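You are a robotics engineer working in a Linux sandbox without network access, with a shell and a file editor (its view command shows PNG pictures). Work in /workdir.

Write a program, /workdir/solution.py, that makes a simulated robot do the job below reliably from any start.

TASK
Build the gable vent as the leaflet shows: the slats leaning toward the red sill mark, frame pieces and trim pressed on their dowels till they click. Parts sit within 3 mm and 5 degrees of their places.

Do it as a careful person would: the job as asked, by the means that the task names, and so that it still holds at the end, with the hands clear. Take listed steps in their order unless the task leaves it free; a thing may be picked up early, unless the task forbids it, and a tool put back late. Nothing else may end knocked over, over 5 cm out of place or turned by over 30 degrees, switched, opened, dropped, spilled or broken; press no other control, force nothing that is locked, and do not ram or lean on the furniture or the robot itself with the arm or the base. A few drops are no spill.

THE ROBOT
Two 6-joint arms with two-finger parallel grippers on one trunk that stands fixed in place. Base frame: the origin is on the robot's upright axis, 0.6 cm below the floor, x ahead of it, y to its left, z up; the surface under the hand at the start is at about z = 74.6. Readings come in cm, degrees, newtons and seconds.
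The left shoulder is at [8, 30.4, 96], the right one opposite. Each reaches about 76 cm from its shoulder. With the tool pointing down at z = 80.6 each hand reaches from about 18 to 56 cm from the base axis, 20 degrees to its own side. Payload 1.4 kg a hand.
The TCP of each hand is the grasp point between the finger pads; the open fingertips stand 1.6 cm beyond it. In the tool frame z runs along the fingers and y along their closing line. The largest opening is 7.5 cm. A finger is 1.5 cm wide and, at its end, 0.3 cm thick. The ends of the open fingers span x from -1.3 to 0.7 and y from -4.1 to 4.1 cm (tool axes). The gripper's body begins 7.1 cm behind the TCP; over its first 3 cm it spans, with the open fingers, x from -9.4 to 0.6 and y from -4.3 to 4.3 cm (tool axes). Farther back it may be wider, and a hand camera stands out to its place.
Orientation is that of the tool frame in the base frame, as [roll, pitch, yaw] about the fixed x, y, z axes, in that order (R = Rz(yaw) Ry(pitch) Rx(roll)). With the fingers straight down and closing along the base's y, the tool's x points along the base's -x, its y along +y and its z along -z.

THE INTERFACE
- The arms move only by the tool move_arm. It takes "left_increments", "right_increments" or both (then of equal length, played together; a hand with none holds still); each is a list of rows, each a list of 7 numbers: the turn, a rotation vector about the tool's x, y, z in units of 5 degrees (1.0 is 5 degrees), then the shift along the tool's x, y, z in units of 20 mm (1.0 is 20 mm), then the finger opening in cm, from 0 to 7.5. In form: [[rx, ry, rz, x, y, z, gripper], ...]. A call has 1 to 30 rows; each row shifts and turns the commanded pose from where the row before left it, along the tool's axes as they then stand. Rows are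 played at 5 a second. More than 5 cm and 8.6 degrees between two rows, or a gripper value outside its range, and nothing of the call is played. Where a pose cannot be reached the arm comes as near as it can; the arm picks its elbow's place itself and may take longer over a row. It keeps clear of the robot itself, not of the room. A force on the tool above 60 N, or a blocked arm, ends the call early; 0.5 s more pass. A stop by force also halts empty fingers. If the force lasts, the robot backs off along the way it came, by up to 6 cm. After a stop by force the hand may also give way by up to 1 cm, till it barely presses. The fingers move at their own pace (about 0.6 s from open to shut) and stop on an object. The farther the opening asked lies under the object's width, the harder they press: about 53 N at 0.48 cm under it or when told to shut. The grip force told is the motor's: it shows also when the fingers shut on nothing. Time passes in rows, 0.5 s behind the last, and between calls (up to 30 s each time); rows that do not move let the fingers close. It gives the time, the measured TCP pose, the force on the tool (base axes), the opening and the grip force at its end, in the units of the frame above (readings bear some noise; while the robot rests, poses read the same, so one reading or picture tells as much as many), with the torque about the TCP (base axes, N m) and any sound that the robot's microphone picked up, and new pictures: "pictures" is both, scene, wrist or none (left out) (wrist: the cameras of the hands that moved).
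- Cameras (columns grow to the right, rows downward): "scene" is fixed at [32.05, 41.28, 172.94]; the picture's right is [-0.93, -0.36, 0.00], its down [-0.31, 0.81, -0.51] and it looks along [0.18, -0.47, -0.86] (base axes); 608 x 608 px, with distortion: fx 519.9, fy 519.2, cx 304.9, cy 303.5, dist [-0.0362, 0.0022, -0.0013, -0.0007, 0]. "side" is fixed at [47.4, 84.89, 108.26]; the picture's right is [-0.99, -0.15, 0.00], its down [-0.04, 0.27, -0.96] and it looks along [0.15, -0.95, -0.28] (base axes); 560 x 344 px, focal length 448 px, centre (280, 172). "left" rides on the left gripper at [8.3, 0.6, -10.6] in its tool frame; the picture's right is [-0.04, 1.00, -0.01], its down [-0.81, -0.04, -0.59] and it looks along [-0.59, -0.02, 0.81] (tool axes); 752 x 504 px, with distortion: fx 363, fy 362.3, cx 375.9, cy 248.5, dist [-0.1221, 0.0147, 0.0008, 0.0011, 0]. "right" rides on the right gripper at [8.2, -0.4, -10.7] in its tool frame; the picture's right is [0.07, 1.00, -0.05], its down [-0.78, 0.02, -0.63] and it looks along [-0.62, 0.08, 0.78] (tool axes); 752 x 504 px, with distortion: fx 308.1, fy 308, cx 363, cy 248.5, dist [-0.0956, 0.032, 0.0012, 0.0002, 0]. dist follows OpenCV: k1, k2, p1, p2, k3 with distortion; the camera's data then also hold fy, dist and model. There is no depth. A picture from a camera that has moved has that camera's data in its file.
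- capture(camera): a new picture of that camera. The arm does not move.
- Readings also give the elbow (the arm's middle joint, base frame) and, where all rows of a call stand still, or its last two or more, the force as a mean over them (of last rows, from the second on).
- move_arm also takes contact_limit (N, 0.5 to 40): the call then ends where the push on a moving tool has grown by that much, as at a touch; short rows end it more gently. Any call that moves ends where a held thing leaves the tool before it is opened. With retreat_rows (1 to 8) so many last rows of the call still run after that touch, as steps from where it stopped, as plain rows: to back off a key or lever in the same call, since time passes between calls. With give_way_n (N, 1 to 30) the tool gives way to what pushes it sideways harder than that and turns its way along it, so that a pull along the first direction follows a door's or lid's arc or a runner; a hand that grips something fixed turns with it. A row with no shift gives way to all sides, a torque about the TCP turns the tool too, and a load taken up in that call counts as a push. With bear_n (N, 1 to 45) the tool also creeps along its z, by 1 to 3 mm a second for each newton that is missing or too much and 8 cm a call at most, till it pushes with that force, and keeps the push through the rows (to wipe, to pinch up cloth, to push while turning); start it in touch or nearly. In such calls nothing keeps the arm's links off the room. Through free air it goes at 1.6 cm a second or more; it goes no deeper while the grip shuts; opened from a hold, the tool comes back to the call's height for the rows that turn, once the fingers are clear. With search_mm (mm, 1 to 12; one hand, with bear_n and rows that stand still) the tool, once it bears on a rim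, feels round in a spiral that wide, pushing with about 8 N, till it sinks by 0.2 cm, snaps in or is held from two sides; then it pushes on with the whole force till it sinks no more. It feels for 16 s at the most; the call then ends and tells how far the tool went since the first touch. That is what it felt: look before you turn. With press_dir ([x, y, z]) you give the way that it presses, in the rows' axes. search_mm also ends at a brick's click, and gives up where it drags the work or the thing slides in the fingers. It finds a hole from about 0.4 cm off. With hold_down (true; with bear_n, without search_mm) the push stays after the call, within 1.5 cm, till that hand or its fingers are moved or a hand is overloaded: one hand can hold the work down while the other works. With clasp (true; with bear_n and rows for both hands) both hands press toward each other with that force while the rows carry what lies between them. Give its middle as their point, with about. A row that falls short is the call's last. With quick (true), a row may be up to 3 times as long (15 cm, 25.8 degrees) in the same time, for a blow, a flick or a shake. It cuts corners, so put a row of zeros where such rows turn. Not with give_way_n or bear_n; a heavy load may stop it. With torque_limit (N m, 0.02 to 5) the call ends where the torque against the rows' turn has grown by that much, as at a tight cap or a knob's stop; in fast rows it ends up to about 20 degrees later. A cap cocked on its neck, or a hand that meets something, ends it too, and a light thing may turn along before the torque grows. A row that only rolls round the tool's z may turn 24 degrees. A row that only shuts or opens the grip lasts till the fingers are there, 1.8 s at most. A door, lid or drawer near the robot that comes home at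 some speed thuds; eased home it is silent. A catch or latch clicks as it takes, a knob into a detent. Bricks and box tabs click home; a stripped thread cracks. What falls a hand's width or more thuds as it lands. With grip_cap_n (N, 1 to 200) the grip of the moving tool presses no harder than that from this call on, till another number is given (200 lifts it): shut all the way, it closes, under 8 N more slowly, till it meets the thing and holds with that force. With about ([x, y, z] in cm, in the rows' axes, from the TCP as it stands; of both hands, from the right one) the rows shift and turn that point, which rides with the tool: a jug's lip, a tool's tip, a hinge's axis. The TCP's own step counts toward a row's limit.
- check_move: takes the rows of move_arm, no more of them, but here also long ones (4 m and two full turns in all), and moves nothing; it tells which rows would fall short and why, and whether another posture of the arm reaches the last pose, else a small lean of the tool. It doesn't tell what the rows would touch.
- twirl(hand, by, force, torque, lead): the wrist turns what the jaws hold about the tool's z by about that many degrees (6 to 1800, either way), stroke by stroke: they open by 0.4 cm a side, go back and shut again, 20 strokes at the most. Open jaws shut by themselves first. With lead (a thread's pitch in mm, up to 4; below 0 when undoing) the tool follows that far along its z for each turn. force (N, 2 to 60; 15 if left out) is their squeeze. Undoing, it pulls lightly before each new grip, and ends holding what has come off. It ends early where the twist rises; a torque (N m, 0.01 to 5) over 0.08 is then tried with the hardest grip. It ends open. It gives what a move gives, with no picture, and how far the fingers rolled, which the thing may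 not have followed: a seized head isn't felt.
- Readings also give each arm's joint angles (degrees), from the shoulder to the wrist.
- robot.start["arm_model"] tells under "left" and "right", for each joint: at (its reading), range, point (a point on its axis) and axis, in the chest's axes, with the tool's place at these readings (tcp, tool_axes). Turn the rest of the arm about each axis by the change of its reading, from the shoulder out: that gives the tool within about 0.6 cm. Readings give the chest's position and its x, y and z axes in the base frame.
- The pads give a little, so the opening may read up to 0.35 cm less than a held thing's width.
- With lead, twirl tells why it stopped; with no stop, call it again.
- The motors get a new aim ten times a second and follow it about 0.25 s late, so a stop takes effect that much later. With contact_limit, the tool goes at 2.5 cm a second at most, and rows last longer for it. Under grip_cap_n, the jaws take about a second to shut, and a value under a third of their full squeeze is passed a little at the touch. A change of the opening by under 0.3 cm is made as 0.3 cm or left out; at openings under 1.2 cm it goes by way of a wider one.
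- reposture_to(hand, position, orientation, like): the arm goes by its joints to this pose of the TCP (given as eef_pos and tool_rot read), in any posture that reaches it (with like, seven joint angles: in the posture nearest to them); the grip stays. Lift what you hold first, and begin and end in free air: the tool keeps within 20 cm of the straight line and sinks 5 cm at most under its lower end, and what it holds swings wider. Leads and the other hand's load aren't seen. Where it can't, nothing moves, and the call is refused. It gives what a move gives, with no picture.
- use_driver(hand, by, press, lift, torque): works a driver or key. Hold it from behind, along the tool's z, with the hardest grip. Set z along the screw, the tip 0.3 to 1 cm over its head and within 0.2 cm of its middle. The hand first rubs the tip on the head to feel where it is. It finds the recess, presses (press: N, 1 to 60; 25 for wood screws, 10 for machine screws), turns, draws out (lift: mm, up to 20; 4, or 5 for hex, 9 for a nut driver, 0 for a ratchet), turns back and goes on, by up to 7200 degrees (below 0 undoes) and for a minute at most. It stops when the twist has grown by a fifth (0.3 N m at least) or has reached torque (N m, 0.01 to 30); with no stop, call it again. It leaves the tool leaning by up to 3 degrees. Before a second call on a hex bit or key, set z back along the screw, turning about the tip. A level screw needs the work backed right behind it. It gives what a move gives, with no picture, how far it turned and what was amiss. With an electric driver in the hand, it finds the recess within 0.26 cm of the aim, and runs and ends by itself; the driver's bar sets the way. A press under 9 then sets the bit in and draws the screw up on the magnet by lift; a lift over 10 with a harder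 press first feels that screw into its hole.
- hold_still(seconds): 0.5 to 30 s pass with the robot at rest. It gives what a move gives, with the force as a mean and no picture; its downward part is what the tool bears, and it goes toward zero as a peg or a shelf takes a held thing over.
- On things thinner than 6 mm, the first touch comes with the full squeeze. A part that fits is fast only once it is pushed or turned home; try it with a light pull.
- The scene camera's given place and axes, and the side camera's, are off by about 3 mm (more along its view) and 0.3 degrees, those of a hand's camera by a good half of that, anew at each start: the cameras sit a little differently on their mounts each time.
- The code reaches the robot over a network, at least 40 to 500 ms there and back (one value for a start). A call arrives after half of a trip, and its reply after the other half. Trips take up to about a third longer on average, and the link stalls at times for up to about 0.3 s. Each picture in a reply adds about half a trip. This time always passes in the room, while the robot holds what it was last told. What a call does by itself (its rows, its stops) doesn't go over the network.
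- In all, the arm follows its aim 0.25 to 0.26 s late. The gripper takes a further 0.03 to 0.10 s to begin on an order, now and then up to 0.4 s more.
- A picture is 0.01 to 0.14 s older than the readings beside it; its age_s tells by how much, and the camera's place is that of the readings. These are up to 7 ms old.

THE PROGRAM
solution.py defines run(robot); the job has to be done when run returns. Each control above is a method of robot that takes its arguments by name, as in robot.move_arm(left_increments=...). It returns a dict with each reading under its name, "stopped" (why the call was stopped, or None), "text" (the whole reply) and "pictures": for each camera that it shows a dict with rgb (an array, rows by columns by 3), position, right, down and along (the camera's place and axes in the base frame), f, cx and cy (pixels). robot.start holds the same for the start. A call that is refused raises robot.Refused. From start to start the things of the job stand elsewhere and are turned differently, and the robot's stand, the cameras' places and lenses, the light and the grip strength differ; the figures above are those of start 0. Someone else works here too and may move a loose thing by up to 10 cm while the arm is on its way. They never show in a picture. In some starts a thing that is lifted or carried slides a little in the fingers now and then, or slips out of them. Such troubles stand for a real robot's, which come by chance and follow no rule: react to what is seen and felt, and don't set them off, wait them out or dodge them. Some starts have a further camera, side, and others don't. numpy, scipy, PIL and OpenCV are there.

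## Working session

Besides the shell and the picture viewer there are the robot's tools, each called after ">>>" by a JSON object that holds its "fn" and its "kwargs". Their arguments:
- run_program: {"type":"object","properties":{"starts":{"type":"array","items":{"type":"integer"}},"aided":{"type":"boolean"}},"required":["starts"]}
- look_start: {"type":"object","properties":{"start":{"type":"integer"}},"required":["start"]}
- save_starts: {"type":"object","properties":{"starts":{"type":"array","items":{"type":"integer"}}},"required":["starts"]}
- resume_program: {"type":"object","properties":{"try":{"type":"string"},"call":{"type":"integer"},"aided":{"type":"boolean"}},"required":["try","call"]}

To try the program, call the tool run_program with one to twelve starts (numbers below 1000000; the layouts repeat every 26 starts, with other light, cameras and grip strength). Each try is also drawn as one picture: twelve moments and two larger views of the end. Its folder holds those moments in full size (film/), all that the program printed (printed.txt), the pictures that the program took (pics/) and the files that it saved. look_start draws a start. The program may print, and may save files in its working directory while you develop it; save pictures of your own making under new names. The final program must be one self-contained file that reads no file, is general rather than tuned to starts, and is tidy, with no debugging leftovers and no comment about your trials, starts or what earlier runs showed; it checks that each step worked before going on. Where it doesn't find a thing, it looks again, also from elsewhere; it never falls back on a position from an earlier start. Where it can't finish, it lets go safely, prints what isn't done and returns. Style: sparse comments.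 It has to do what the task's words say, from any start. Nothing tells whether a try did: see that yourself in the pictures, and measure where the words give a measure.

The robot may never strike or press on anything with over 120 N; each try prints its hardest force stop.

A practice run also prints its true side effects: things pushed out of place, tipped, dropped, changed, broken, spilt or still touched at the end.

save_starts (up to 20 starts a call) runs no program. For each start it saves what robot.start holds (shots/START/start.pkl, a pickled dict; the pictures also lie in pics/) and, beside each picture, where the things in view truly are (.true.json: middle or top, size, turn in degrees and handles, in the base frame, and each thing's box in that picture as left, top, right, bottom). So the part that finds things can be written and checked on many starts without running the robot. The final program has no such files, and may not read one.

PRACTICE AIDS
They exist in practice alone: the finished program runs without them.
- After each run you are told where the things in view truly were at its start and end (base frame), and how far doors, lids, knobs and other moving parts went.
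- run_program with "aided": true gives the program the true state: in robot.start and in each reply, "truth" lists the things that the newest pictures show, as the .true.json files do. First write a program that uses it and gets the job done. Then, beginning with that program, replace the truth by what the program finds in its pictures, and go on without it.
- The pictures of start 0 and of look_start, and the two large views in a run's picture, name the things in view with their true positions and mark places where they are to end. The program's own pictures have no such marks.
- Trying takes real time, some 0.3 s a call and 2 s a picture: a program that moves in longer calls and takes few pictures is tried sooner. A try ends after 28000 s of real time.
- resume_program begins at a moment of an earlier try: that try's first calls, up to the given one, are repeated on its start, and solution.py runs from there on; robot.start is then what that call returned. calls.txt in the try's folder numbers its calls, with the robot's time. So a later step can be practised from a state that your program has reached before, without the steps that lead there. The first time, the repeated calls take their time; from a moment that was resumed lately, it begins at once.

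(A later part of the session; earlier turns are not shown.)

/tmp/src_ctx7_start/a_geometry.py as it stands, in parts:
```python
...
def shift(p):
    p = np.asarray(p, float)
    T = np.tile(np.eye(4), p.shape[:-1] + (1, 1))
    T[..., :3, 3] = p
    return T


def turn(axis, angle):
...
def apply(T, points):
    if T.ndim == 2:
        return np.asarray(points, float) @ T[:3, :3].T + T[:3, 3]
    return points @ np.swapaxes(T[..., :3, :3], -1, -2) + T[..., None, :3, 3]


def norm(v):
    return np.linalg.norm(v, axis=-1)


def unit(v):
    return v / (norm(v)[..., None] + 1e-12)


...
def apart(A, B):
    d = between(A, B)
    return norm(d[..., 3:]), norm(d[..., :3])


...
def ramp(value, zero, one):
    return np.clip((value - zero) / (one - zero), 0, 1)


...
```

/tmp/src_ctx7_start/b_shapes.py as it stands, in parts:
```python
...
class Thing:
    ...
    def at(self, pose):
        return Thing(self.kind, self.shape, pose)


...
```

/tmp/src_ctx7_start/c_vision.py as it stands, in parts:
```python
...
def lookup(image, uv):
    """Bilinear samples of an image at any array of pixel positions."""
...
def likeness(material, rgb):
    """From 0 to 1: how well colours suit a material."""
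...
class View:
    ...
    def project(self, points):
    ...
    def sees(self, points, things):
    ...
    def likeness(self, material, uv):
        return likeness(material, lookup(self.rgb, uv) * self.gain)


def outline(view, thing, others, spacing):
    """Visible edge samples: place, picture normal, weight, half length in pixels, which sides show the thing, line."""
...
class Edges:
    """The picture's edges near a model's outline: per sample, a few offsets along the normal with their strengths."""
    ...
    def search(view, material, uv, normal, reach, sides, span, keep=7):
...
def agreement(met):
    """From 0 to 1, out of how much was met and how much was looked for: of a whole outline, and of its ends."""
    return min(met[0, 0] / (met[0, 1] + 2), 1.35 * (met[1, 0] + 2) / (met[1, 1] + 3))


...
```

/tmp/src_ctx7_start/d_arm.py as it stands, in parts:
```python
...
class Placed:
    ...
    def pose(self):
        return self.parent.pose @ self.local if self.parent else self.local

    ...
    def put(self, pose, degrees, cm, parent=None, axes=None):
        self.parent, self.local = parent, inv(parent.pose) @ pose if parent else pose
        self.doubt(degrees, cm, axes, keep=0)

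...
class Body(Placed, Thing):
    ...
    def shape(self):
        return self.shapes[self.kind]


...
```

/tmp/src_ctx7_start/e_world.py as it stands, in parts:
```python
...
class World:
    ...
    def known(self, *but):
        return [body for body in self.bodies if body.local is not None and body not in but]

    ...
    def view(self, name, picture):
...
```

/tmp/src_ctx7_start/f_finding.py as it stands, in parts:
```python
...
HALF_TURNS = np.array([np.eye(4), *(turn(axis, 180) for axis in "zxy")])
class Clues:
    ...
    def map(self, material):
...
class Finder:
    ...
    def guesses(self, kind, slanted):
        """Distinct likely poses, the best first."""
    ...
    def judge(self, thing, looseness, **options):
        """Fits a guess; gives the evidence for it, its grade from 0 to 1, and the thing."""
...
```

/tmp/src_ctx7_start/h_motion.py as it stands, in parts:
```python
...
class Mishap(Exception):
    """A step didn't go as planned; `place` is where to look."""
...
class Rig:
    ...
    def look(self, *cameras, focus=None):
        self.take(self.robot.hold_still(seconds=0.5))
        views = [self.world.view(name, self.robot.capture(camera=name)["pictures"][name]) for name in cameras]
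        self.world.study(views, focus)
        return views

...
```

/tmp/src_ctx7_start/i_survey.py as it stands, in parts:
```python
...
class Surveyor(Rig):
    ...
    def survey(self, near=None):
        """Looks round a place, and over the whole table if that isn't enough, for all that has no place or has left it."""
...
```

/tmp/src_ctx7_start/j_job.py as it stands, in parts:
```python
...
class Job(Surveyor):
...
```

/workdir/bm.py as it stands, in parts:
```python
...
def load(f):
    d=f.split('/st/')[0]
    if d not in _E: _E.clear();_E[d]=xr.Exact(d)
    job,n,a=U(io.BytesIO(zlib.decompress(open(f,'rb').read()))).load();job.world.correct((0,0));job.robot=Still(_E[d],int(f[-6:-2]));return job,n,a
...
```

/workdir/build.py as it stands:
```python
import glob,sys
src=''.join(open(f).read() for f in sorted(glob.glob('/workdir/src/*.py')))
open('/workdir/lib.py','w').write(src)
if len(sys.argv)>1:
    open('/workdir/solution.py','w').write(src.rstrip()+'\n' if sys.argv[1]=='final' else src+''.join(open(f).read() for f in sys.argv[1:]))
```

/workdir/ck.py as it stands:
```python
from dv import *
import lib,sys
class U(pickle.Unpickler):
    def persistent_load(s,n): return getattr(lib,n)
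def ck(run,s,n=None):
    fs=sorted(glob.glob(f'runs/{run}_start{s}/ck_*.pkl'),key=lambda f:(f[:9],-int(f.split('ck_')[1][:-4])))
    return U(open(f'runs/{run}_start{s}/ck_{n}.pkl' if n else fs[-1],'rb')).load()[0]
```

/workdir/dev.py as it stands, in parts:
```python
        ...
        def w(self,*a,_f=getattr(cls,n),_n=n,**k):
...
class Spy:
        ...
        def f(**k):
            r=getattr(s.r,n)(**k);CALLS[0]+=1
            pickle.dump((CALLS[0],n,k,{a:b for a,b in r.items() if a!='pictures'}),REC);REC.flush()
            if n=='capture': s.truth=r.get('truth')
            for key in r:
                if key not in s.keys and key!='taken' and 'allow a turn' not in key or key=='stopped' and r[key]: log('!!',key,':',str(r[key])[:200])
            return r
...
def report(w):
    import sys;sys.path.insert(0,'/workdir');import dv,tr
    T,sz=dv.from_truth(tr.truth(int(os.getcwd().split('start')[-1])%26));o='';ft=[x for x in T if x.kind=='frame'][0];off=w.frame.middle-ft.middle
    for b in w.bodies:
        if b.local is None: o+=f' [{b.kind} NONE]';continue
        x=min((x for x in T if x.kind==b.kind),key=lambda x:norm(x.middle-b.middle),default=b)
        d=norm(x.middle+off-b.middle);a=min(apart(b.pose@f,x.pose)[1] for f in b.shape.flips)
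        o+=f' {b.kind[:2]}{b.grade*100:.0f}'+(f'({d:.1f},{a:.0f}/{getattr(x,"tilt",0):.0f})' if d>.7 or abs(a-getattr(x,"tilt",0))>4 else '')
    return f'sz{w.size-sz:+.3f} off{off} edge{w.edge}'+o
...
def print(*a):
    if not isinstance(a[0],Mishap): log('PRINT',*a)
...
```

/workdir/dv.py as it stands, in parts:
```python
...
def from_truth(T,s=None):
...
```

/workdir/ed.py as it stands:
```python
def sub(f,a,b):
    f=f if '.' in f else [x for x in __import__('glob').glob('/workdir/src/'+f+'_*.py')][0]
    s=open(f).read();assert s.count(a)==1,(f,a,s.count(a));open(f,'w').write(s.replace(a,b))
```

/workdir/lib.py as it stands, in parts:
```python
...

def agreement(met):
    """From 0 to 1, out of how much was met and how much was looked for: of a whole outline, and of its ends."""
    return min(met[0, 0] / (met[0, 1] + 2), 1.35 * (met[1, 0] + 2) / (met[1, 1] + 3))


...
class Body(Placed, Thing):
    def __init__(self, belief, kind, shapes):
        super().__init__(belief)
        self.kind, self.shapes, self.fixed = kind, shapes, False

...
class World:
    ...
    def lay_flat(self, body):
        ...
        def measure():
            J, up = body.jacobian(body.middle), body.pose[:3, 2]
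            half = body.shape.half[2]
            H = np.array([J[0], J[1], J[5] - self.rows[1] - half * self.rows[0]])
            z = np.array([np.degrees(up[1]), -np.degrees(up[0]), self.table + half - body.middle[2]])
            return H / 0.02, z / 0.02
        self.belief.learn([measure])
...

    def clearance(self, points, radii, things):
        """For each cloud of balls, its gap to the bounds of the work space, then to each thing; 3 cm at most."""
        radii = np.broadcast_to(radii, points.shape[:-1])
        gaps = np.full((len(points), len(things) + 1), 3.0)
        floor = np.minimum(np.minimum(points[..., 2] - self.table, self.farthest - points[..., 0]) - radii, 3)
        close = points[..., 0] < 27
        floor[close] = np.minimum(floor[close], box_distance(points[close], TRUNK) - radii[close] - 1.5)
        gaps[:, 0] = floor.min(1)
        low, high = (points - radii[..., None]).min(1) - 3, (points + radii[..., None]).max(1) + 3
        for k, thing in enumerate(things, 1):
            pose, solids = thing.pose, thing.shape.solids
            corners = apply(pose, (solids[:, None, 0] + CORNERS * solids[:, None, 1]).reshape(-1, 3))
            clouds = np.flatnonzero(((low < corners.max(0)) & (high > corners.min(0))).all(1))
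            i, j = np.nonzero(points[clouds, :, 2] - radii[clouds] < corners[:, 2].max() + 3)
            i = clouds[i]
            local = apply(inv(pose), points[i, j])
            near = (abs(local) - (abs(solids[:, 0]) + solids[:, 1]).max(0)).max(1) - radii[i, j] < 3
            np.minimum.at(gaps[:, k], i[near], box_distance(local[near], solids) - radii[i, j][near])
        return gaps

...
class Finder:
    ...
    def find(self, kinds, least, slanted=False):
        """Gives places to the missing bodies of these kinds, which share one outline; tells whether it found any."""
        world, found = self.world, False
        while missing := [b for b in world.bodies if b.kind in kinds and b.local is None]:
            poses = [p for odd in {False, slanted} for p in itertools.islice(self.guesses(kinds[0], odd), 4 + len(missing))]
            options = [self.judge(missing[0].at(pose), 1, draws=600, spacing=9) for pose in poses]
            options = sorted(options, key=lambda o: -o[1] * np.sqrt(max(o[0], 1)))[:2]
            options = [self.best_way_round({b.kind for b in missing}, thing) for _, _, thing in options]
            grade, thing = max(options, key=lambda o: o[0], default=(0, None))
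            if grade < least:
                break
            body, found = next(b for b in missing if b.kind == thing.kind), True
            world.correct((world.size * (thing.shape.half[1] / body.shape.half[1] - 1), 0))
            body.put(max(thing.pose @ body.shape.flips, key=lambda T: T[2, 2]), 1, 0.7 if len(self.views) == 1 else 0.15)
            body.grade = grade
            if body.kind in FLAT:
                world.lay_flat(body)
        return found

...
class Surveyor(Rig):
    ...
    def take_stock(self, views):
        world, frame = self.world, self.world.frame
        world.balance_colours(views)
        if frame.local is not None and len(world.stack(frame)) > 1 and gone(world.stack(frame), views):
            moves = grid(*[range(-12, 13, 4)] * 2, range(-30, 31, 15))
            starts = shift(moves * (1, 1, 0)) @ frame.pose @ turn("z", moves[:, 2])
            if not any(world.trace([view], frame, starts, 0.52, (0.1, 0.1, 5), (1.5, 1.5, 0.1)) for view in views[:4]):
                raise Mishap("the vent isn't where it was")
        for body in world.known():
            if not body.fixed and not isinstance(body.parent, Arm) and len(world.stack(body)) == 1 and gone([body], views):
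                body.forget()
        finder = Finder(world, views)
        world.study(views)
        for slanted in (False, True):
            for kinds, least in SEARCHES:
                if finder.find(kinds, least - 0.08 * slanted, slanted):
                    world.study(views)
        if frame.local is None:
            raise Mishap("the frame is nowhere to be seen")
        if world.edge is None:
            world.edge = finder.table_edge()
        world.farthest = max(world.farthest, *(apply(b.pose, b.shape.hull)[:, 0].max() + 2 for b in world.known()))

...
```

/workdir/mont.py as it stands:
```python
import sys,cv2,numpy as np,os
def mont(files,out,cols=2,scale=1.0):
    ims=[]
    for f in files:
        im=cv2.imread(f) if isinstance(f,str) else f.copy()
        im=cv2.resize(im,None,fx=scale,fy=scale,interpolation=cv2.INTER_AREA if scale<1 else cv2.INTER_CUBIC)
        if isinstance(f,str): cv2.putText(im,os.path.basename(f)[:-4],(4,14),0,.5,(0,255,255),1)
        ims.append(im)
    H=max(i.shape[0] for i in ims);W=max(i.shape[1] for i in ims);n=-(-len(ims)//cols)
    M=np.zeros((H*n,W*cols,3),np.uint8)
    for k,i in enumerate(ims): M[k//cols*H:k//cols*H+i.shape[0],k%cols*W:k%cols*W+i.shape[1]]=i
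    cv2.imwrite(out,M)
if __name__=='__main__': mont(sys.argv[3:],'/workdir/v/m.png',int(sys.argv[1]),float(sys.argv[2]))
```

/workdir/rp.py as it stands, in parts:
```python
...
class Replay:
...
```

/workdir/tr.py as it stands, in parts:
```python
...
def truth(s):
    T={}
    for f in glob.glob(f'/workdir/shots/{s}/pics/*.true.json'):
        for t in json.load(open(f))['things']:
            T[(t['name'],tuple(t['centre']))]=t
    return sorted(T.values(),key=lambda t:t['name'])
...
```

View /workdir/v/m.png

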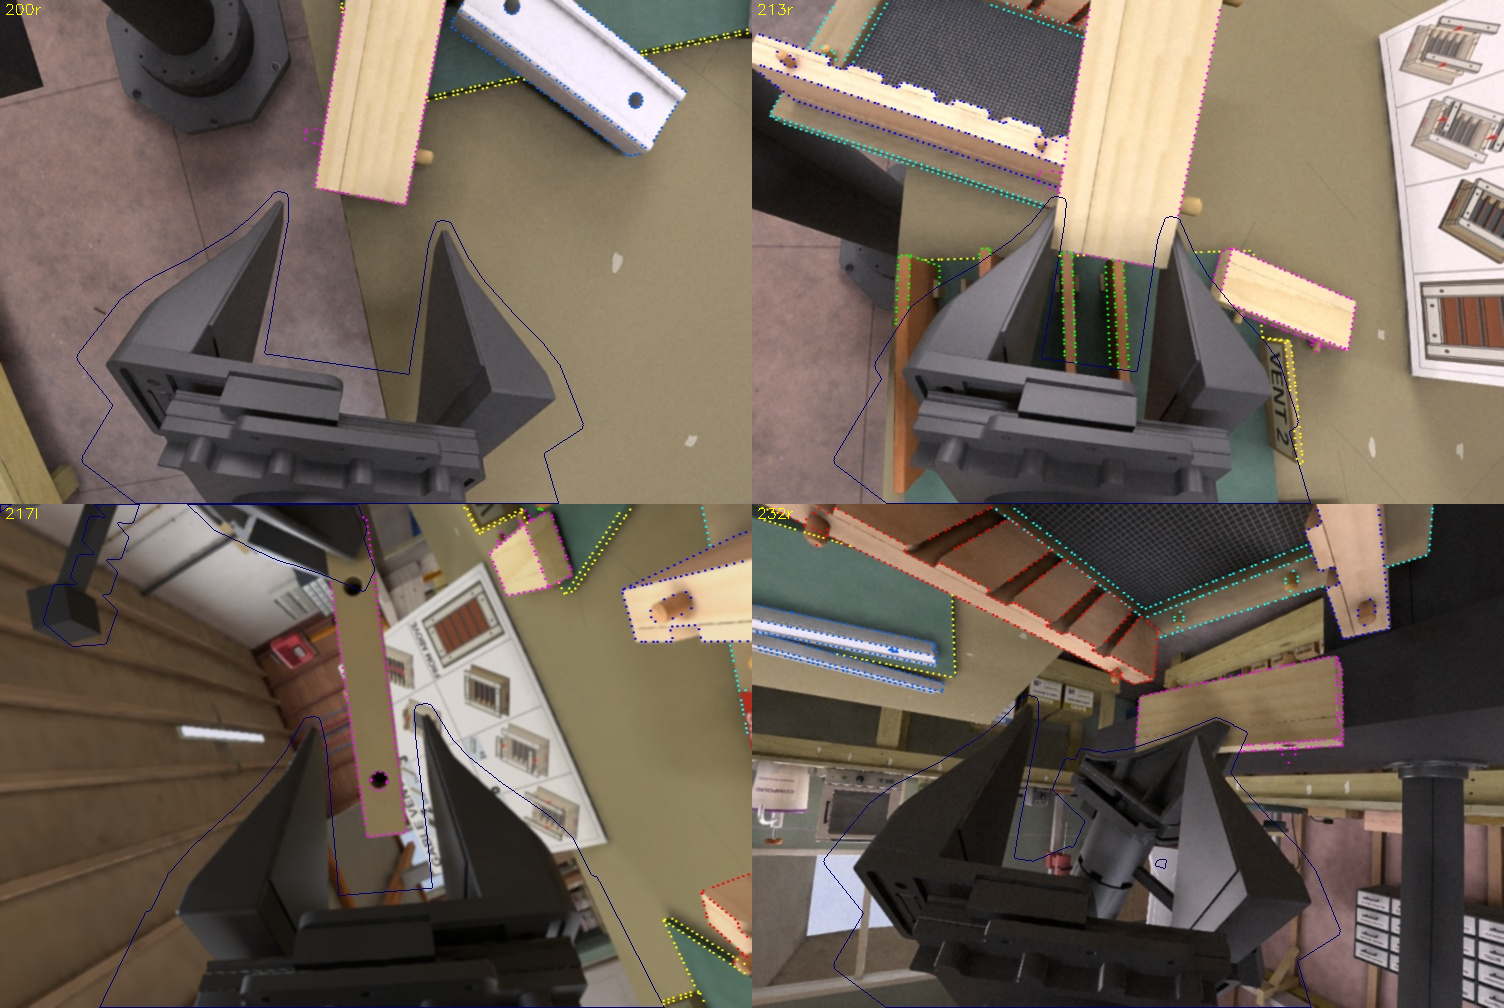

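```bash
cd /workdir && cat bm.py bv.py; ls runs | tail -60 | tr '\n' ' '; du -sh runs; df -h . | tail -1
```

```text
# bm.py 'glob of run dirs' [every] [tag]: replays each dumped check/confirm with the current lib and compares with the truth
import os;os.environ['OMP_NUM_THREADS']=os.environ['OPENBLAS_NUM_THREADS']='1'
from ck import *
import zlib,io,xr,multiprocessing as mp
cv2.setNumThreads(1)
N={'screened back frame':'frame','cedar slat':'slat','frame rail':'rail'}
class Still:
    def __init__(s,E,i):
        s.h=E.R[i][3];s.p={};s.truth=[];i+=1
        while i<len(E.R) and E.R[i][1]=='capture': s.p[E.R[i][2]['camera']]=E.pics[i];s.truth+=E.R[i][3].get('truth') or [];i+=1
    def hold_still(s,**k): return s.h
    def capture(s,camera): return {'pictures':{camera:xr.picture(s.p[camera])}}
_E={};_L={}
def load(f):
    d=f.split('/st/')[0]
    if d not in _E: _E.clear();_E[d]=xr.Exact(d)
    job,n,a=U(io.BytesIO(zlib.decompress(open(f,'rb').read()))).load();job.world.correct((0,0));job.robot=Still(_E[d],int(f[-6:-2]));return job,n,a
def mid(b,w): return apply(b.pose,Z*w.size*(.5 if len(b.shape.dowels) else 0))
def error(job,b):
    w=job.world;T=job.robot.truth
    tf=[t for t in T if N.get(t['name'])=='frame'];tb=min((t for t in T if N.get(t['name'],t['name'])==b.kind),key=lambda t:norm(t['centre']-b.middle),default=None)
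    if not tf or not tb: return np.full(4,np.nan)
    e=(mid(b,w)-mid(w.frame,w)-np.subtract(tb['centre'],tf[0]['centre']))@b.pose[:3,:3]
    return np.r_[e,np.degrees(np.arccos(min(1,abs(b.pose[2,2]))))-min(tb['tilt'],180-tb['tilt'])]
def one(f):
    job,n,a=load(f);b=a[0];vs=[];look=job.look
    job.look=lambda *c,**k:vs.append(look(*c,**k)) or vs[-1]
    key=(f.split('/st/')[0],job.world.bodies.index(b),getattr(b.parent,'side',None))
    if key[2] and _L.get('k')==key: b.local=_L['l']
    e0=error(job,b);m=''
    try: getattr(job,n)(*a)
    except lib.Mishap as x: m=str(x)
    _L.update(k=key if not m else None,l=b.local)
    where='seated' if b.parent is job.world.frame else 'free' if b.parent is None else 'mount' if n=='check' else 'held'
    return f,b.kind.split()[-1],where,e0,error(job,b),m,lib.agreement(lib.evidence([b],vs[-1])),lib.agreement(lib.evidence(job.world.stack(job.world.frame),vs[-1])),len(vs)
def show(R):
    kk=lambda r:('slat' if r[1]=='slat' else 'rest',r[2])
    for k in sorted({kk(r) for r in R}):
        S=[r for r in R if kk(r)==k and r[1]!='frame'];E=np.array([r[4] for r in S if not r[5] and np.isfinite(r[4][0])]).reshape(-1,4);e=norm(E[:,:3])
        if len(e): print(f'{k[0]:5}{k[1]:7}{len(S):4d} bias',np.median(E,0),f'rms {np.sqrt(np.mean(np.minimum(e,.5)**2)):.3f} >.25:{(e>.25).sum()} >.4:{(e>.4).sum()} mis {sum(bool(r[5]) for r in S)} q',np.percentile([r[6] for r in S],(3,10,50)))
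    print('stack q',np.percentile([r[7] for r in R if r[2] in('mount','seated')],(0,3,10,50)))
    print(' '.join(r[0].split('start')[1].replace('/st/',':')[:-2]+r[1][0]+r[2][0]+(f'M{r[6]:.2f}' if r[5] else f'{norm(r[4][:3]):.2f}') for r in R if r[5] or norm(r[4][:3])>(.3 if r[2] in('mount','seated') else .5))[:1500])
if __name__=='__main__':
    fs=sorted(glob.glob(sys.argv[1]+'/st/*.z'))[::int(sys.argv[2]) if len(sys.argv)>2 else 1]
    with mp.Pool(2) as p: R=p.map(one,fs,len(fs)//8+1)
    pickle.dump(R,open(f'/tmp/bm_{sys.argv[3] if len(sys.argv)>3 else 0}.pkl','wb'));show(R)
# bv.py RUN start:call ... : overlays (zoomed on the part) after replaying that look with the current lib
from bm import *
def over(v,things,focus,half=110,zoom=3):
    c=v.project(focus.middle[None])[0];ex=v.project(apply(focus.pose,focus.shape.hull));half=int(np.clip(abs(ex-c).max()+25,60,300));zoom=330/half
    M=np.array([[zoom,0,330-zoom*c[0]],[0,zoom,250-zoom*c[1]]]);im=cv2.warpAffine(v.rgb[...,::-1].copy(),M,(660,500),flags=cv2.INTER_CUBIC)
    cv2.drawContours(im,cv2.findContours(cv2.warpAffine(v.blocked,M,(660,500)),1,1)[0],-1,(120,0,0),1)
    for t in things:
        for p in v.project(lib.outline(v,t,[o for o in things if o is not t],6)[0]): cv2.circle(im,tuple(np.rint((M@[*p,1])*16).astype(int).tolist()),18,(0,255,0) if t is focus else (255,80,0),-1,cv2.LINE_AA,4)
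    return im
if __name__=='__main__':
    rows=[]
    for s in sys.argv[2:]:
        st,c=s.split(':');job,n,a=load(f'runs/{sys.argv[1]}_start{st}/st/{int(c):04d}.z');b=a[0];vs=[];look=job.look
        job.look=lambda *c,**k:vs.append(look(*c,**k)) or vs[-1];e0=error(job,b)
        try: getattr(job,n)(*a)
        except lib.Mishap as x: print(x)
        print(s,n,e0,error(job,b),[(round(lib.agreement(v.met[b]),2),int(v.met[b][0,1])) for v in vs[-1]],len(vs))
        ims=[over(v,job.world.known(),b) for v in vs[-1]];rows.append(np.hstack(ims+[0*ims[0]]*(2-len(ims))))
    cv2.imwrite('v/m.png',np.vstack(rows))
007_start1 008_start1 009_start0 009_start1 009_start10 009_start11 009_start2 009_start3 009_start4 009_start5 009_start6 009_start7 009_start8 009_start9 010_start0 010_start1 010_start8 011_start18 012_start18 013_start18 014_start18 015_start18 016_start18 017_start18 018_start13 018_start18 019_start18 020_start0 020_start13 020_start18 021_start0 021_start13 021_start18 022_start12 022_start14 022_start21 022_start25 023_start13 023_start18 023_start21 024_start13 024_start18 024_start21 025_start21 026_start0 026_start1 026_start2 026_start3 026_start4 026_start5 026_start6 026_start7 027_start12 027_start15 027_start16 027_start21 027_start24 027_start3 027_start4 027_start6 8.2G	runs
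/dev/vda        252G   11G   71G  13% /
```

```bash
cd /workdir && cat > wr.py <<'E'
# wr.py glob : dowel-side evidence in each dumped look at a rail or jamb
from bm import *
def marks(view,thing,others):
    "dowels: edge match, pine inside; holes: darkness"
    out=[]
    pts,normal,weight,reach,sides,lines=lib.outline(view,thing,others,3)
    m=lines<0
    d=h=np.zeros(0)
    if m.any():
        uv=view.project(pts[m]);s=np.tile([True,False],(m.sum(),1))
        off,st=lib.Edges.search(view,'pine',uv,normal[m],reach[m],s,4)
        d=(st*np.exp(-.5*(off/1.8)**2)).max(1)
    H=[]
    for c in thing.shape.holes:
        ring=apply(thing.pose,np.vstack([c,c+turn('z',range(0,360,60))[:,:3,0]*.65]))
        ray=view.eye-ring[0];facing=unit(ray)@thing.pose[:3,2]*np.sign(c[2])
        if facing*.77*view.focal[0]/norm(ray)>4 and view.sees(ring,[thing,*others]).all():
            g=lookup(view.rgb,view.project(ring)).mean(1);H.append(g[0]/np.median(g[1:]))
    return d,np.array(H)
def one(f):
    job,n,a=load(f);b=a[0]
    if len(b.shape.dowels)!=2: return None
    vs=job.look(*(a[1:] if n=='confirm' else job.arms),focus=b);w=job.world
    o=[t.at(t.pose) for t in w.known(b)];s=''
    for v in vs:
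        s+=' | '+(v.arm.side[0] if v.arm else 's')+f'{lib.agreement(v.met[b])*100:.0f}'
        for P in b.pose@lib.HALF_TURNS[::2]:
            d,h=marks(v,b.at(P),o);s+=f' {d.mean() if len(d) else 0:.2f}/{len(d)}'+(str(h) if len(h) else '')
    return f.split('start')[1].replace('/st/',':')[:-2]+' '+b.kind[:2]+s
if __name__=='__main__':
    fs=sorted(glob.glob(sys.argv[1]+'/st/*.z'))
    with mp.Pool(2) as p: R=p.map(one,fs,len(fs)//8+1)
    print('\n'.join([r for r in R if r][:int(sys.argv[2])]))
E
python3 build.py && time python3 wr.py runs/027_start4 42
```

```text
4:0089 le | l81 0.30/6 0.00/0[0.54] | s73 0.00/0 0.00/0
4:0101 le | l60 0.00/0 0.00/0 | s46 0.40/6 0.00/0[1.01]
4:0109 le | l41 0.00/0 0.00/0 | r31 0.20/12 0.15/6
4:0115 le | l68 0.00/0 0.00/0 | r71 0.54/12 0.00/6
4:0122 le | l79 0.00/0 0.00/0 | r74 0.64/12 0.00/0
4:0127 le | l71 0.41/6 0.00/0[0.53] | r75 0.69/12 0.00/0
4:0132 le | r77 0.57/16 0.00/0[0.49 0.49]
4:0141 le | l0 0.00/0 0.00/0 | r77 0.60/12 0.00/0[0.58 0.49]
4:0146 ri | l55 0.41/6 0.00/0[0.52] | s70 0.00/0 0.00/0
4:0158 ri | l82 0.00/0 0.00/0 | s74 0.00/0 0.00/0
4:0163 ri | l79 0.00/0 0.00/0 | r82 0.71/12 0.14/4
4:0168 ri | l81 0.00/0 0.00/0 | r82 0.69/12 0.00/2
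4:0175 ri | l81 0.00/0 0.00/0 | r80 0.67/12 0.00/0
4:0180 ri | l77 0.42/6 0.00/0[0.55] | r83 0.65/12 0.00/0
4:0185 ri | l60 0.42/7 0.00/0[0.6]
4:0192 ri | l63 0.45/6 0.00/0[0.64] | r0 0.00/0 0.00/0
4:0197 ra | r83 0.04/7 0.57/7 | s66 0.00/0 0.00/0
4:0206 ra | r82 0.05/7 0.44/7 | s79 0.00/0 0.00/0
4:0210 ra | r80 0.07/7 0.52/7 | s71 0.00/0 0.00/0
4:0214 ra | l51 0.76/10 0.00/0[0.] | r79 0.05/7 0.55/7
4:0224 ra | l60 0.49/20 0.00/0[0.02] | s67 0.00/0 0.00/0
4:0229 ra | l66 0.45/20 0.00/0[0.04] | r76 0.16/6 0.47/6
4:0234 ra | l66 0.45/20 0.00/0[0.03] | r70 0.16/6 0.58/6
4:0241 ra | l65 0.46/20 0.00/0[0.04] | r71 0.16/6 0.72/3
4:0256 ra | l62 0.54/20 0.00/0[0.04] | r42 0.19/6 0.00/0[0.9]
4:0272 ra | l61 0.54/20 0.00/0[0.06] | s0 0.00/0 0.00/0
4:0277 ra | l60 0.46/20 0.00/0[0.06] | r11 0.15/6 0.33/5
4:0282 ra | l38 0.07/20 0.00/0[1.02] | r64 0.15/6 0.65/5
4:0289 ra | l33 0.09/20 0.00/0[1.02] | r42 0.28/6 0.22/3
4:0300 ra | l67 0.59/20 0.00/0[0.05] | r19 0.24/6 0.15/3
4:0308 ra | l70 0.65/20 0.00/0[0.06] | r20 0.50/6 0.14/3
4:0316 ra | l70 0.67/20 0.00/0[0.05] | r34 0.31/6 0.35/4
4:0324 ra | l70 0.66/20 0.00/0[0.05] | r34 0.47/6 0.43/3
4:0329 ra | l73 0.69/20 0.00/0[0.06] | r30 0.09/6 0.00/0[1.64]
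4:0337 ra | l69 0.65/20 0.00/0[0.05] | r25 0.32/6 0.00/0[1.58]
4:0352 ra | l70 0.52/19 0.00/0[0.04] | r72 0.52/6 0.00/0[0.2]
4:0360 ra | l66 0.59/20 0.00/0[0.04] | r57 0.57/6 0.00/0[0.2]
4:0368 ra | l70 0.64/20 0.00/0[0.03] | r27 0.41/6 0.00/0[1.66]
4:0376 ra | l67 0.59/20 0.00/0[0.01] | r24 0.58/6 0.00/0[1.11]
4:0404 ra | l81 0.65/20 0.00/0[0.23 0.07] | s61 0.00/0 0.00/0
4:0412 ra | l66 0.62/20 0.00/0[0.1] | s0 0.00/0 0.00/0
4:0418 ra | l66 0.45/20 0.00/0[0.08] | r75 0.00/0 0.50/8
real	0m30.651s
user	0m55.776s
sys	0m0.426s
```

```bash
cd /workdir && cat > /tmp/e.py <<'E'
from ed import sub
sub('c','''def agreement(met):''','''def joinery(view, thing, others):
    """Evidence, for or against, that dowels stick out and holes gape where a thing has them."""
    points, normal, _, reach, _, lines = outline(view, thing, others, 9)
    steep, pins, total = unit(view.eye - thing.middle) @ thing.pose[:3, 2], lines < 0, 0.0
    if pins.any():
        inside = np.tile((True, False), (pins.sum(), 1))
        offset, strength = Edges.search(view, "pine", view.project(points[pins]), normal[pins], reach[pins], inside, 4)
        total += ((strength * np.exp(-offset ** 2 / 6)).max(1) - 0.25).sum() / 6 * ramp(abs(steep), 0.8, 0.55)
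    for hole in thing.shape.holes:
        ring = apply(thing.pose, hole + np.vstack([0 * Z, 0.65 * turn("z", range(0, 360, 60))[:, :3, 0]]))
        if -steep * view.focal[0] / norm(ring[0] - view.eye) > 5 and view.sees(ring, [thing, *others]).all():
            light = lookup(view.rgb, view.project(ring)).mean(1) + 1
            total += np.clip(1 - 2.7 * light[0] / np.median(light[1:]), -0.3, 0.7)
    return total


def agreement(met):''')
sub('d','''        self.kind, self.shapes, self.fixed = kind, shapes, False''','''        self.kind, self.shapes, self.fixed, self.right_way_up = kind, shapes, False, 0.0''')
sub('e','''    def clearance(self, points, radii, things):''','''    def set_right(self, views, part):
        """Turns a part's believed pose over if its dowels show on the other side, and tells whether it did."""
        others = [b.at(b.pose) for b in self.known(part)]
        for view in views if len(part.shape.dowels) == 2 and not part.fixed else ():
            if part in view.met and agreement(view.met[part]) > 0.5:
                for_it, against = (joinery(view, part.at(pose), others) for pose in part.pose @ turn("x", (0, 180)))
                part.right_way_up = min(part.right_way_up + for_it - against, 1.5)
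        if part.right_way_up > -0.15:
            return False
        part.put(part.pose @ turn("x", 180), 1, 0.1, part.parent)
        part.right_way_up *= -1
        return True

    def clearance(self, points, radii, things):''')
sub('f','''            body.grade = grade
''','''            body.grade = grade
            body.right_way_up = max(body.pose[2, 2], 0)
''')
sub('i','''        if frame.local is None:
            raise Mishap("the frame is nowhere to be seen")
        if world.edge is None:''','''        for body in world.known():
            world.set_right(views, body)
        if frame.local is None:
            raise Mishap("the frame is nowhere to be seen")
        if world.edge is None:''')
sub('i','''body.middle)
        return views
''','''body.middle)
        if self.world.set_right(views, body):
            raise Mishap(f"the {body.kind} is the other way up", body.middle)
        return views
''')
E
python3 - < /tmp/e.py && python3 build.py && cat > sv.py <<'E'
# sv.py dirs... : replays first surveys with the current lib
import os;os.environ['OMP_NUM_THREADS']=os.environ['OPENBLAS_NUM_THREADS']='1'
from rp import *
import multiprocessing as mp
cv2.setNumThreads(1)
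def one(d):
    job=lib.Job(Replay(d));w=job.world;fl=[]
    job.watch=lambda arm,p,n,h,seen=0,*a:seen;job.park=lambda *a:None
    sr=w.set_right;w.set_right=lambda v,b:sr(v,b) and fl.append(b)
    try: job.survey()
    except Exception as e: return d+' '+repr(e)
    T,sz=from_truth(tr.truth(int(d.split('start')[-1])%26));o='';ft=[x for x in T if x.kind=='frame'][0];off=w.frame.middle-ft.middle
    for b in w.bodies:
        if b.local is None: o+=f' [{b.kind} NONE]';continue
        x=min((x for x in T if x.kind==b.kind),key=lambda x:norm(x.middle-b.middle),default=b)
        dd=norm(x.middle+off-b.middle);a=min(apart(b.pose@f,x.pose)[1] for f in b.shape.flips);t=getattr(x,'tilt',0)
        o+=f' {b.kind[:2]}{b.grade*100:.0f}'
        if t>45: o+=f'<{"F" if b in fl else ""}{b.right_way_up:.2f},{(x.middle+off-b.middle)@b.pose[:3,2]:+.1f}>'
        elif dd>.7 or abs(a-t)>4 or b in fl or len(b.shape.dowels)==2 and b.right_way_up<1: o+=f'({dd:.1f},{a:.0f}/{t:.0f},{b.right_way_up:.1f})'
    return d[5:]+o
if __name__=='__main__':
    with mp.Pool(2) as p:
        for r in p.imap(one,sys.argv[1:]): print(r,flush=True)
E
time python3 sv.py runs/027_* runs/026_start{1,2,3,4,5} runs/022_*
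```

```text
027_start12 fr78 bo45 bo45 le71 ri65 ra73<F1.77,+0.6> ra76<F2.06,+0.5> sl79 sl76 sl69 sl65 sl60 lo78 lo84 sh83 sh80
027_start15 fr81 bo56(65.5,1/0,1.0) bo46 le82 ri80 ra83 ra78 sl82 sl84 sl85 sl84 sl84 lo81 lo85 sh81 sh73
027_start16 fr71 bo53 bo51 le65 ri65 ra79 ra65<1.50,+0.5> sl83 sl79 sl78 sl77 sl74 lo74 lo89 sh78 sh78
027_start21 fr80 bo47 bo46 le80 ri64 ra85 ra81<1.29,+0.5> sl84 sl83 sl84 sl84 sl79 lo85 lo83 sh85 sh80
027_start24 fr72 bo49 bo51 le67 ri69 ra74<1.50,+0.5> ra81 sl81 sl80 sl79 sl77 sl79 lo81 lo80 sh77 [short trim NONE]
027_start3 fr77 bo64 bo46 le82<1.29,+0.5> ri83<1.50,+0.4> ra84 ra85 sl83 sl81 sl80 sl82 sl81 lo86 lo86 [short trim NONE] [short trim NONE]
runs/027_start4 Mishap('the frame is nowhere to be seen')
027_start6 fr71 bo54 bo47 le75 ri76 ra85 ra83 sl79 sl80 sl76 sl76 sl75 lo87 lo79 sh82 sh79
026_start1 fr80 bo50 bo48 le77 ri76 ra78 ra75<0.05,+0.6> sl83 sl83 sl79 sl83 sl85 lo81 lo78 sh78 sh75
026_start2 fr73 bo47 bo53 le80<0.89,+0.6> ri80 ra82 ra83 sl83 sl81 sl83 sl84 sl81 lo88 lo83 sh78 sh80
026_start3 fr77 bo65 bo44 le82<0.71,+0.5> ri82<1.50,+0.4> ra87 ra86 sl85 sl84 sl79 sl80 sl78 lo88 lo88 sh79 sh76
026_start4 fr73 bo57 bo50 le69 ri72 ra80<1.50,+0.4> ra76<1.50,+0.5> sl83 sl78 sl76 sl75 sl68 lo85 lo77 sh74 sh83
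026_start5 fr79 bo46 bo41 le79 ri80 ra75<1.50,+0.5> ra80 sl80 sl75 sl76 sl75 sl74 lo89 lo84 sh75 sh72
Still running in the background as job /tmp/bash_jobs.1000/5523f33fdba1 (pid 8335).
```

```bash
cd /workdir && ls runs/027_start3/ov | head -12 | tr '\n' ' '; ls runs/027_start24/ov | head -12| tr '\n' ' '; python3 mont.py 3 0.66 $(ls runs/027_start3/ov/*r.jpg | head -5) runs/027_start3/ov/00*s.jpg  $(ls runs/027_start24/ov/*r.jpg | head -5) runs/027_start24/ov/00*s.jpg
```

```text
004s.jpg 006s.jpg 009l.jpg 013r.jpg 017l.jpg 020l.jpg 023l.jpg 026l.jpg 030r.jpg 033r.jpg 036r.jpg 039r.jpg 004s.jpg 006s.jpg 009l.jpg 013r.jpg 017l.jpg 020l.jpg 023l.jpg 026l.jpg 030r.jpg 033r.jpg 036r.jpg 039r.jpg 
```

View /workdir/v/m.png

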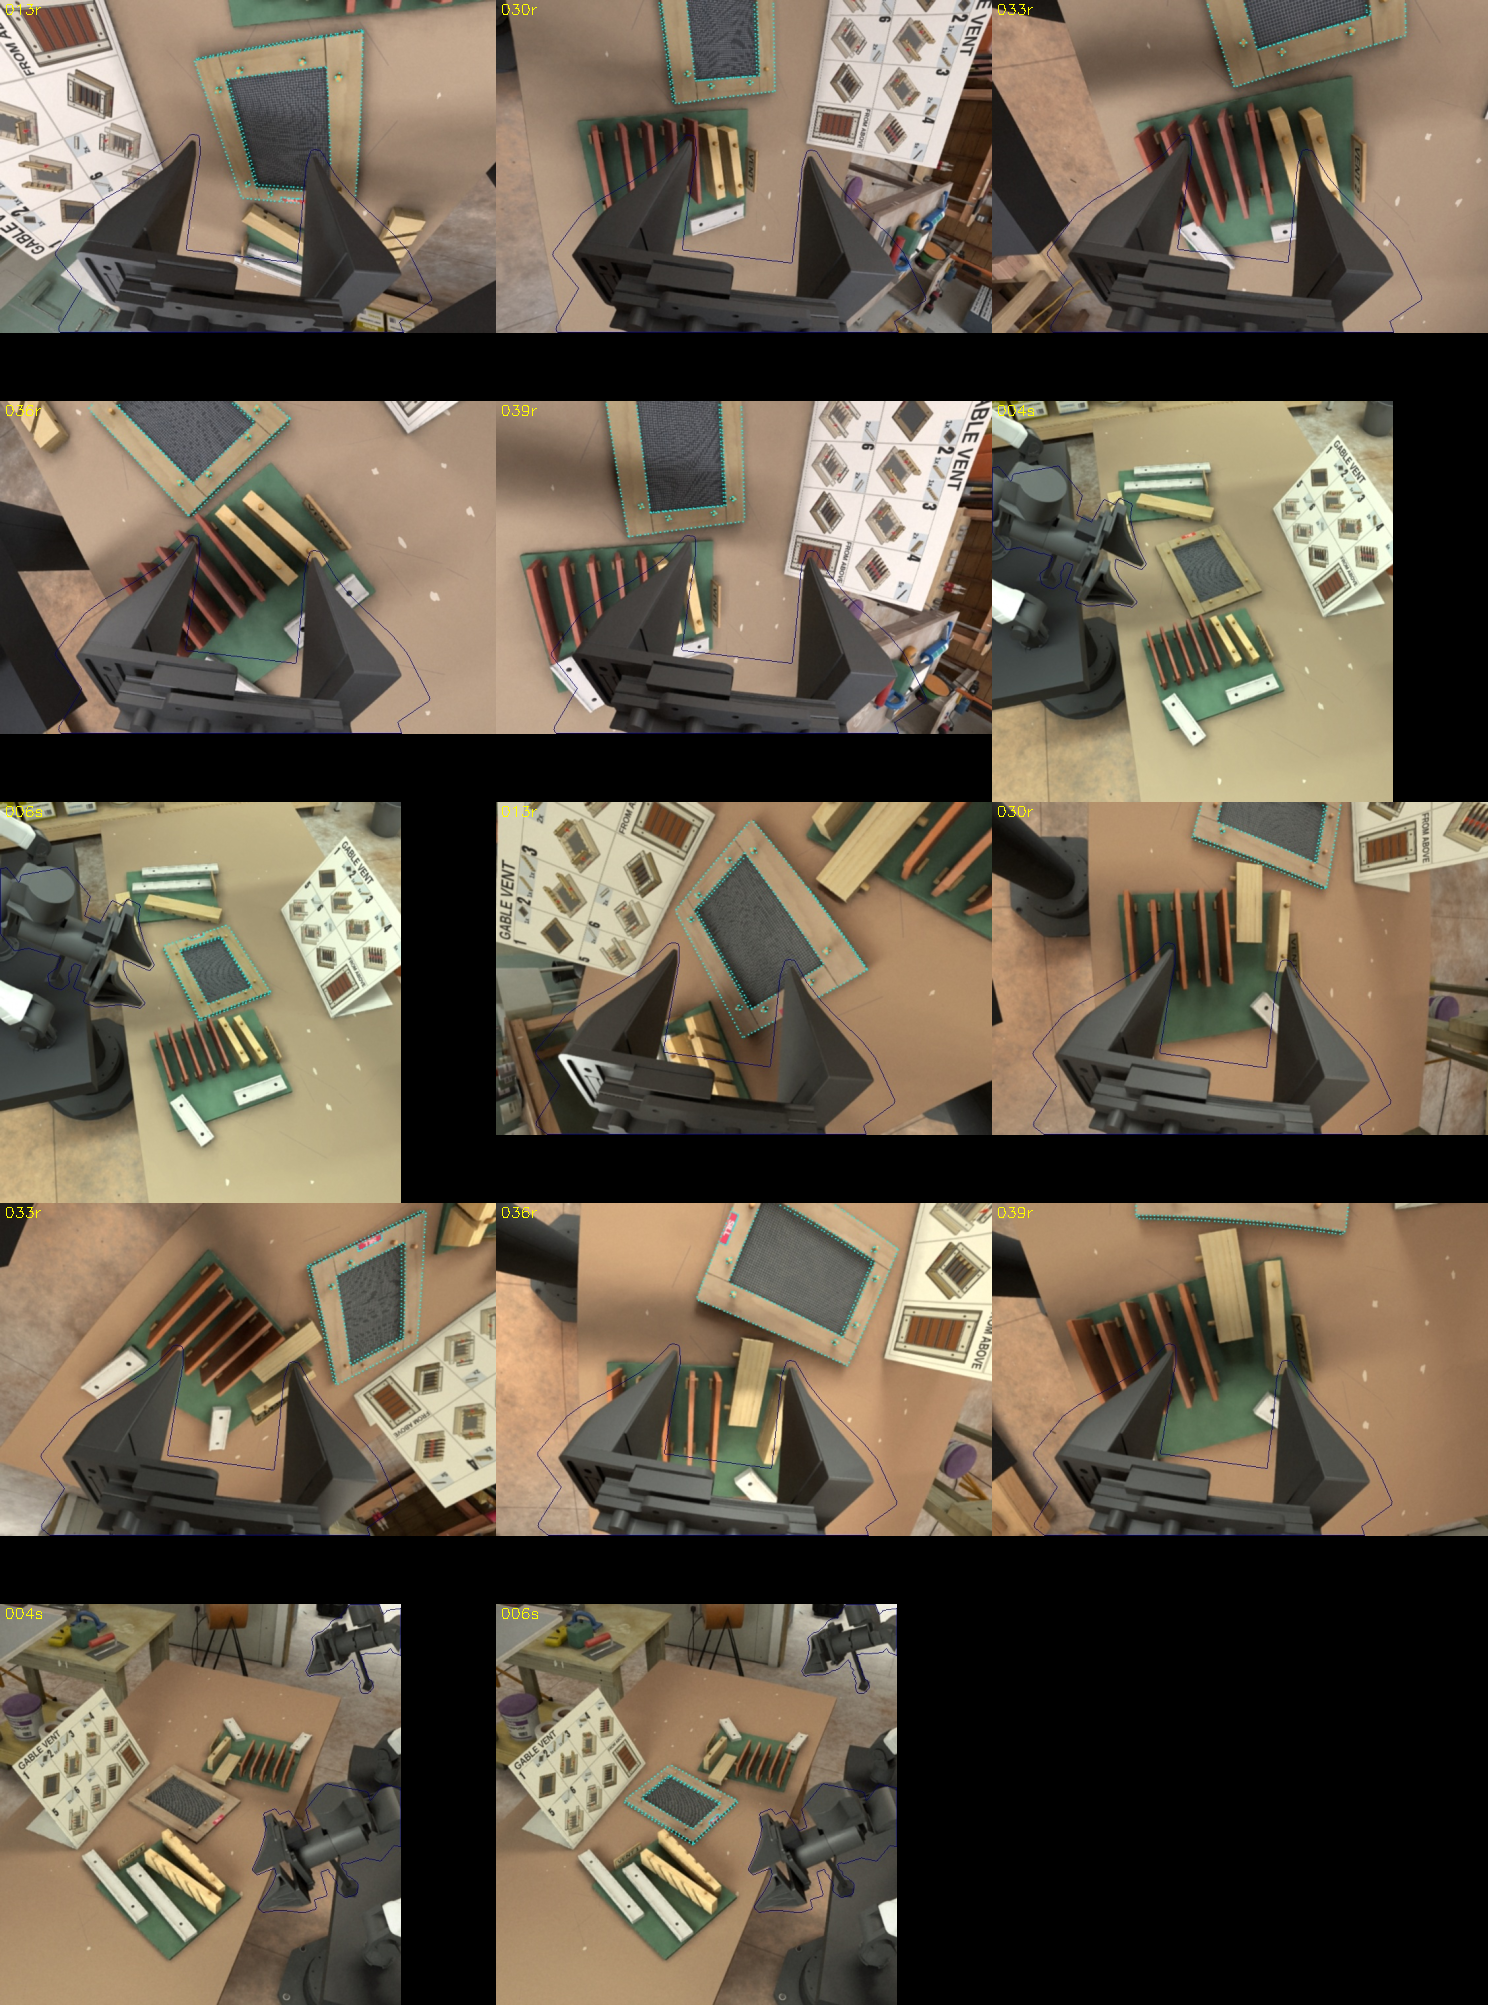

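```bash
cd /workdir && cat /tmp/bash_jobs.1000/5523f33fdba1/stdout | tail -4; cat > /tmp/d.py <<'E'
import os;os.environ['OMP_NUM_THREADS']=os.environ['OPENBLAS_NUM_THREADS']='1'
from rp import *
d=os.environ['D']
job=lib.Job(Replay(d));w=job.world
job.watch=lambda arm,p,n,h,seen=0,*a:seen;job.park=lambda *a:None
ts=job.take_stock;V=[]
job.take_stock=lambda v:(V.extend(v),ts(v))
job.survey()
T,sz=from_truth(tr.truth(int(d.split('start')[-1])%26));ft=[x for x in T if x.kind=='frame'][0];off=w.frame.middle-ft.middle
F=lib.Finder(w,V);b=[b for b in w.bodies if b.local is None][0]
import itertools
for sl in (False,True):
  for p in itertools.islice(F.guesses(b.kind,sl),6): print(sl,p[:3,3],np.round(F.judge(b.at(p),1,draws=600,spacing=9)[:2],2))
for t in T:
    if t.kind==b.kind:
        e,g,th=F.judge(b.at(shift(off)@t.pose),1,draws=600,spacing=9);print('true',t.middle,e,g)
        P=apply(th.pose,th.shape.patches[0][1]*th.shape.half)
        for v in V:
            m=v.sees(P,w.known())
            if m.any(): print('  ',v.arm and v.arm.side,m.sum(),v.likeness('white',v.project(P))[m].mean().round(2),np.median(lookup(v.rgb,v.project(P))[m]*v.gain,0),v.gain)
E
(D=runs/027_start3 python3 - < /tmp/d.py > /tmp/o3 2>&1 &  D=runs/027_start24 python3 - < /tmp/d.py > /tmp/o24 2>&1; wait); cat /tmp/o3 /tmp/o24
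```

```text
026_start4 fr73 bo57 bo50 le69 ri72 ra80<1.50,+0.4> ra76<1.50,+0.5> sl83 sl78 sl76 sl75 sl68 lo85 lo77 sh74 sh83
026_start5 fr79 bo46 bo41 le79 ri80 ra75<1.50,+0.5> ra80 sl80 sl75 sl76 sl75 sl74 lo89 lo84 sh75 sh72
022_start12 fr78 bo43 bo37 le70 ri65 ra71<1.50,+0.4> ra73<F1.26,+0.6> sl79 sl75 sl80 sl76 sl80 lo82 lo80 sh83 sh80
022_start14 fr77 bo52 bo45 le61 ri63 ra75<1.50,+0.5> ra80 sl78 sl80 sl76 sl70 sl65 lo78 lo75 sh76 sh82
False [43.98 33.75 74.6 ] [0.36 0.32]
False [39.53 26.37 74.6 ] [-27.4    0.07]
False [40.72 26.18 74.6 ] [-26.54   0.03]
False [45.17 33.59 74.6 ] [-1.67  0.18]
False [41.71 26.37 74.6 ] [3.82 0.41]
False [42.9  26.21 74.6 ] [4.35 0.42]
True [ 84.32 -25.78  80.24] [29.16  0.4 ]
True [ 82.44 -25.13  81.22] [33.47  0.41]
True [ 84.5  -25.66  80.03] [36.84  0.43]
True [ 84.   -26.07  80.54] [27.75  0.39]
True [ 82.95 -33.08  80.98] [28.32  0.44]
True [ 84.6  -25.16  79.95] [47.33  0.47]
true [ 36.3 -53.5  75.6] 41.002277790657764 0.806200960378491
   None 54 0.99 [257.98 246.22 241.79] [1.09 1.   1.07]
   left 5 0.94 [151.34 137.84 131.07] [1.02 1.   0.96]
   right 33 1.0 [227.34 221.65 224.92] [0.99 1.   1.01]
   right 6 1.0 [204.11 202.18 205.25] [0.99 1.   1.01]
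true [ 54.  -50.3  75.6] 84.55425353983992 0.7381049406209322
   None 54 1.0 [251.97 242.23 237.51] [1.09 1.   1.07]
   left 14 0.98 [181.51 169.81 165.28] [1.02 1.   0.96]
   left 45 0.97 [191.22 184.79 182.14] [1.02 1.   0.96]
   left 21 0.94 [126.8  123.86 117.57] [1.02 1.   0.96]
   right 54 0.99 [208.56 205.18 206.26] [0.99 1.   1.01]
   right 13 0.98 [211.52 208.67 208.78] [0.99 1.   1.01]
   right 17 0.94 [186.81 182.71 180.54] [0.99 1.   1.01]
   right 21 1.0 [225.36 221.65 223.91] [0.99 1.   1.01]
False [53.55 28.39 75.04] [-3.03  0.2 ]
False [54.24 27.31 75.04] [-58.52   0.04]
False [65.65 19.25 75.04] [-34.93   0.08]
False [70.57 24.59 75.04] [-0.  0.]
False [71.56 23.91 75.04] [-0.  0.]
False [79.77 18.15 75.04] [-4.49  0.18]
True [ 86.71 -27.18  80.43] [30.61  0.42]
True [ 86.83 -26.77  80.35] [-37.26   0.16]
True [ 86.48 -27.62  80.6 ] [-17.46   0.24]
True [ 86.68 -27.26  80.45] [19.44  0.37]
True [ 86.85 -26.68  80.34] [28.25  0.4 ]
True [54.03 27.44 76.64] [-59.22   0.09]
true [ 33.4 -52.7  75.9] 31.200829760368336 0.6949472121565612
   None 53 1.0 [199.73 192.74 190.89] [0.99 1.   1.13]
   left 6 1.0 [159.77 147.3  142.89] [1.01 1.   1.13]
   right 54 1.0 [220.31 213.73 213.13] [0.99 1.   1.1 ]
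true [ 58.4 -53.6  75.9] -5.91781641570245 0.25068486320247957
```

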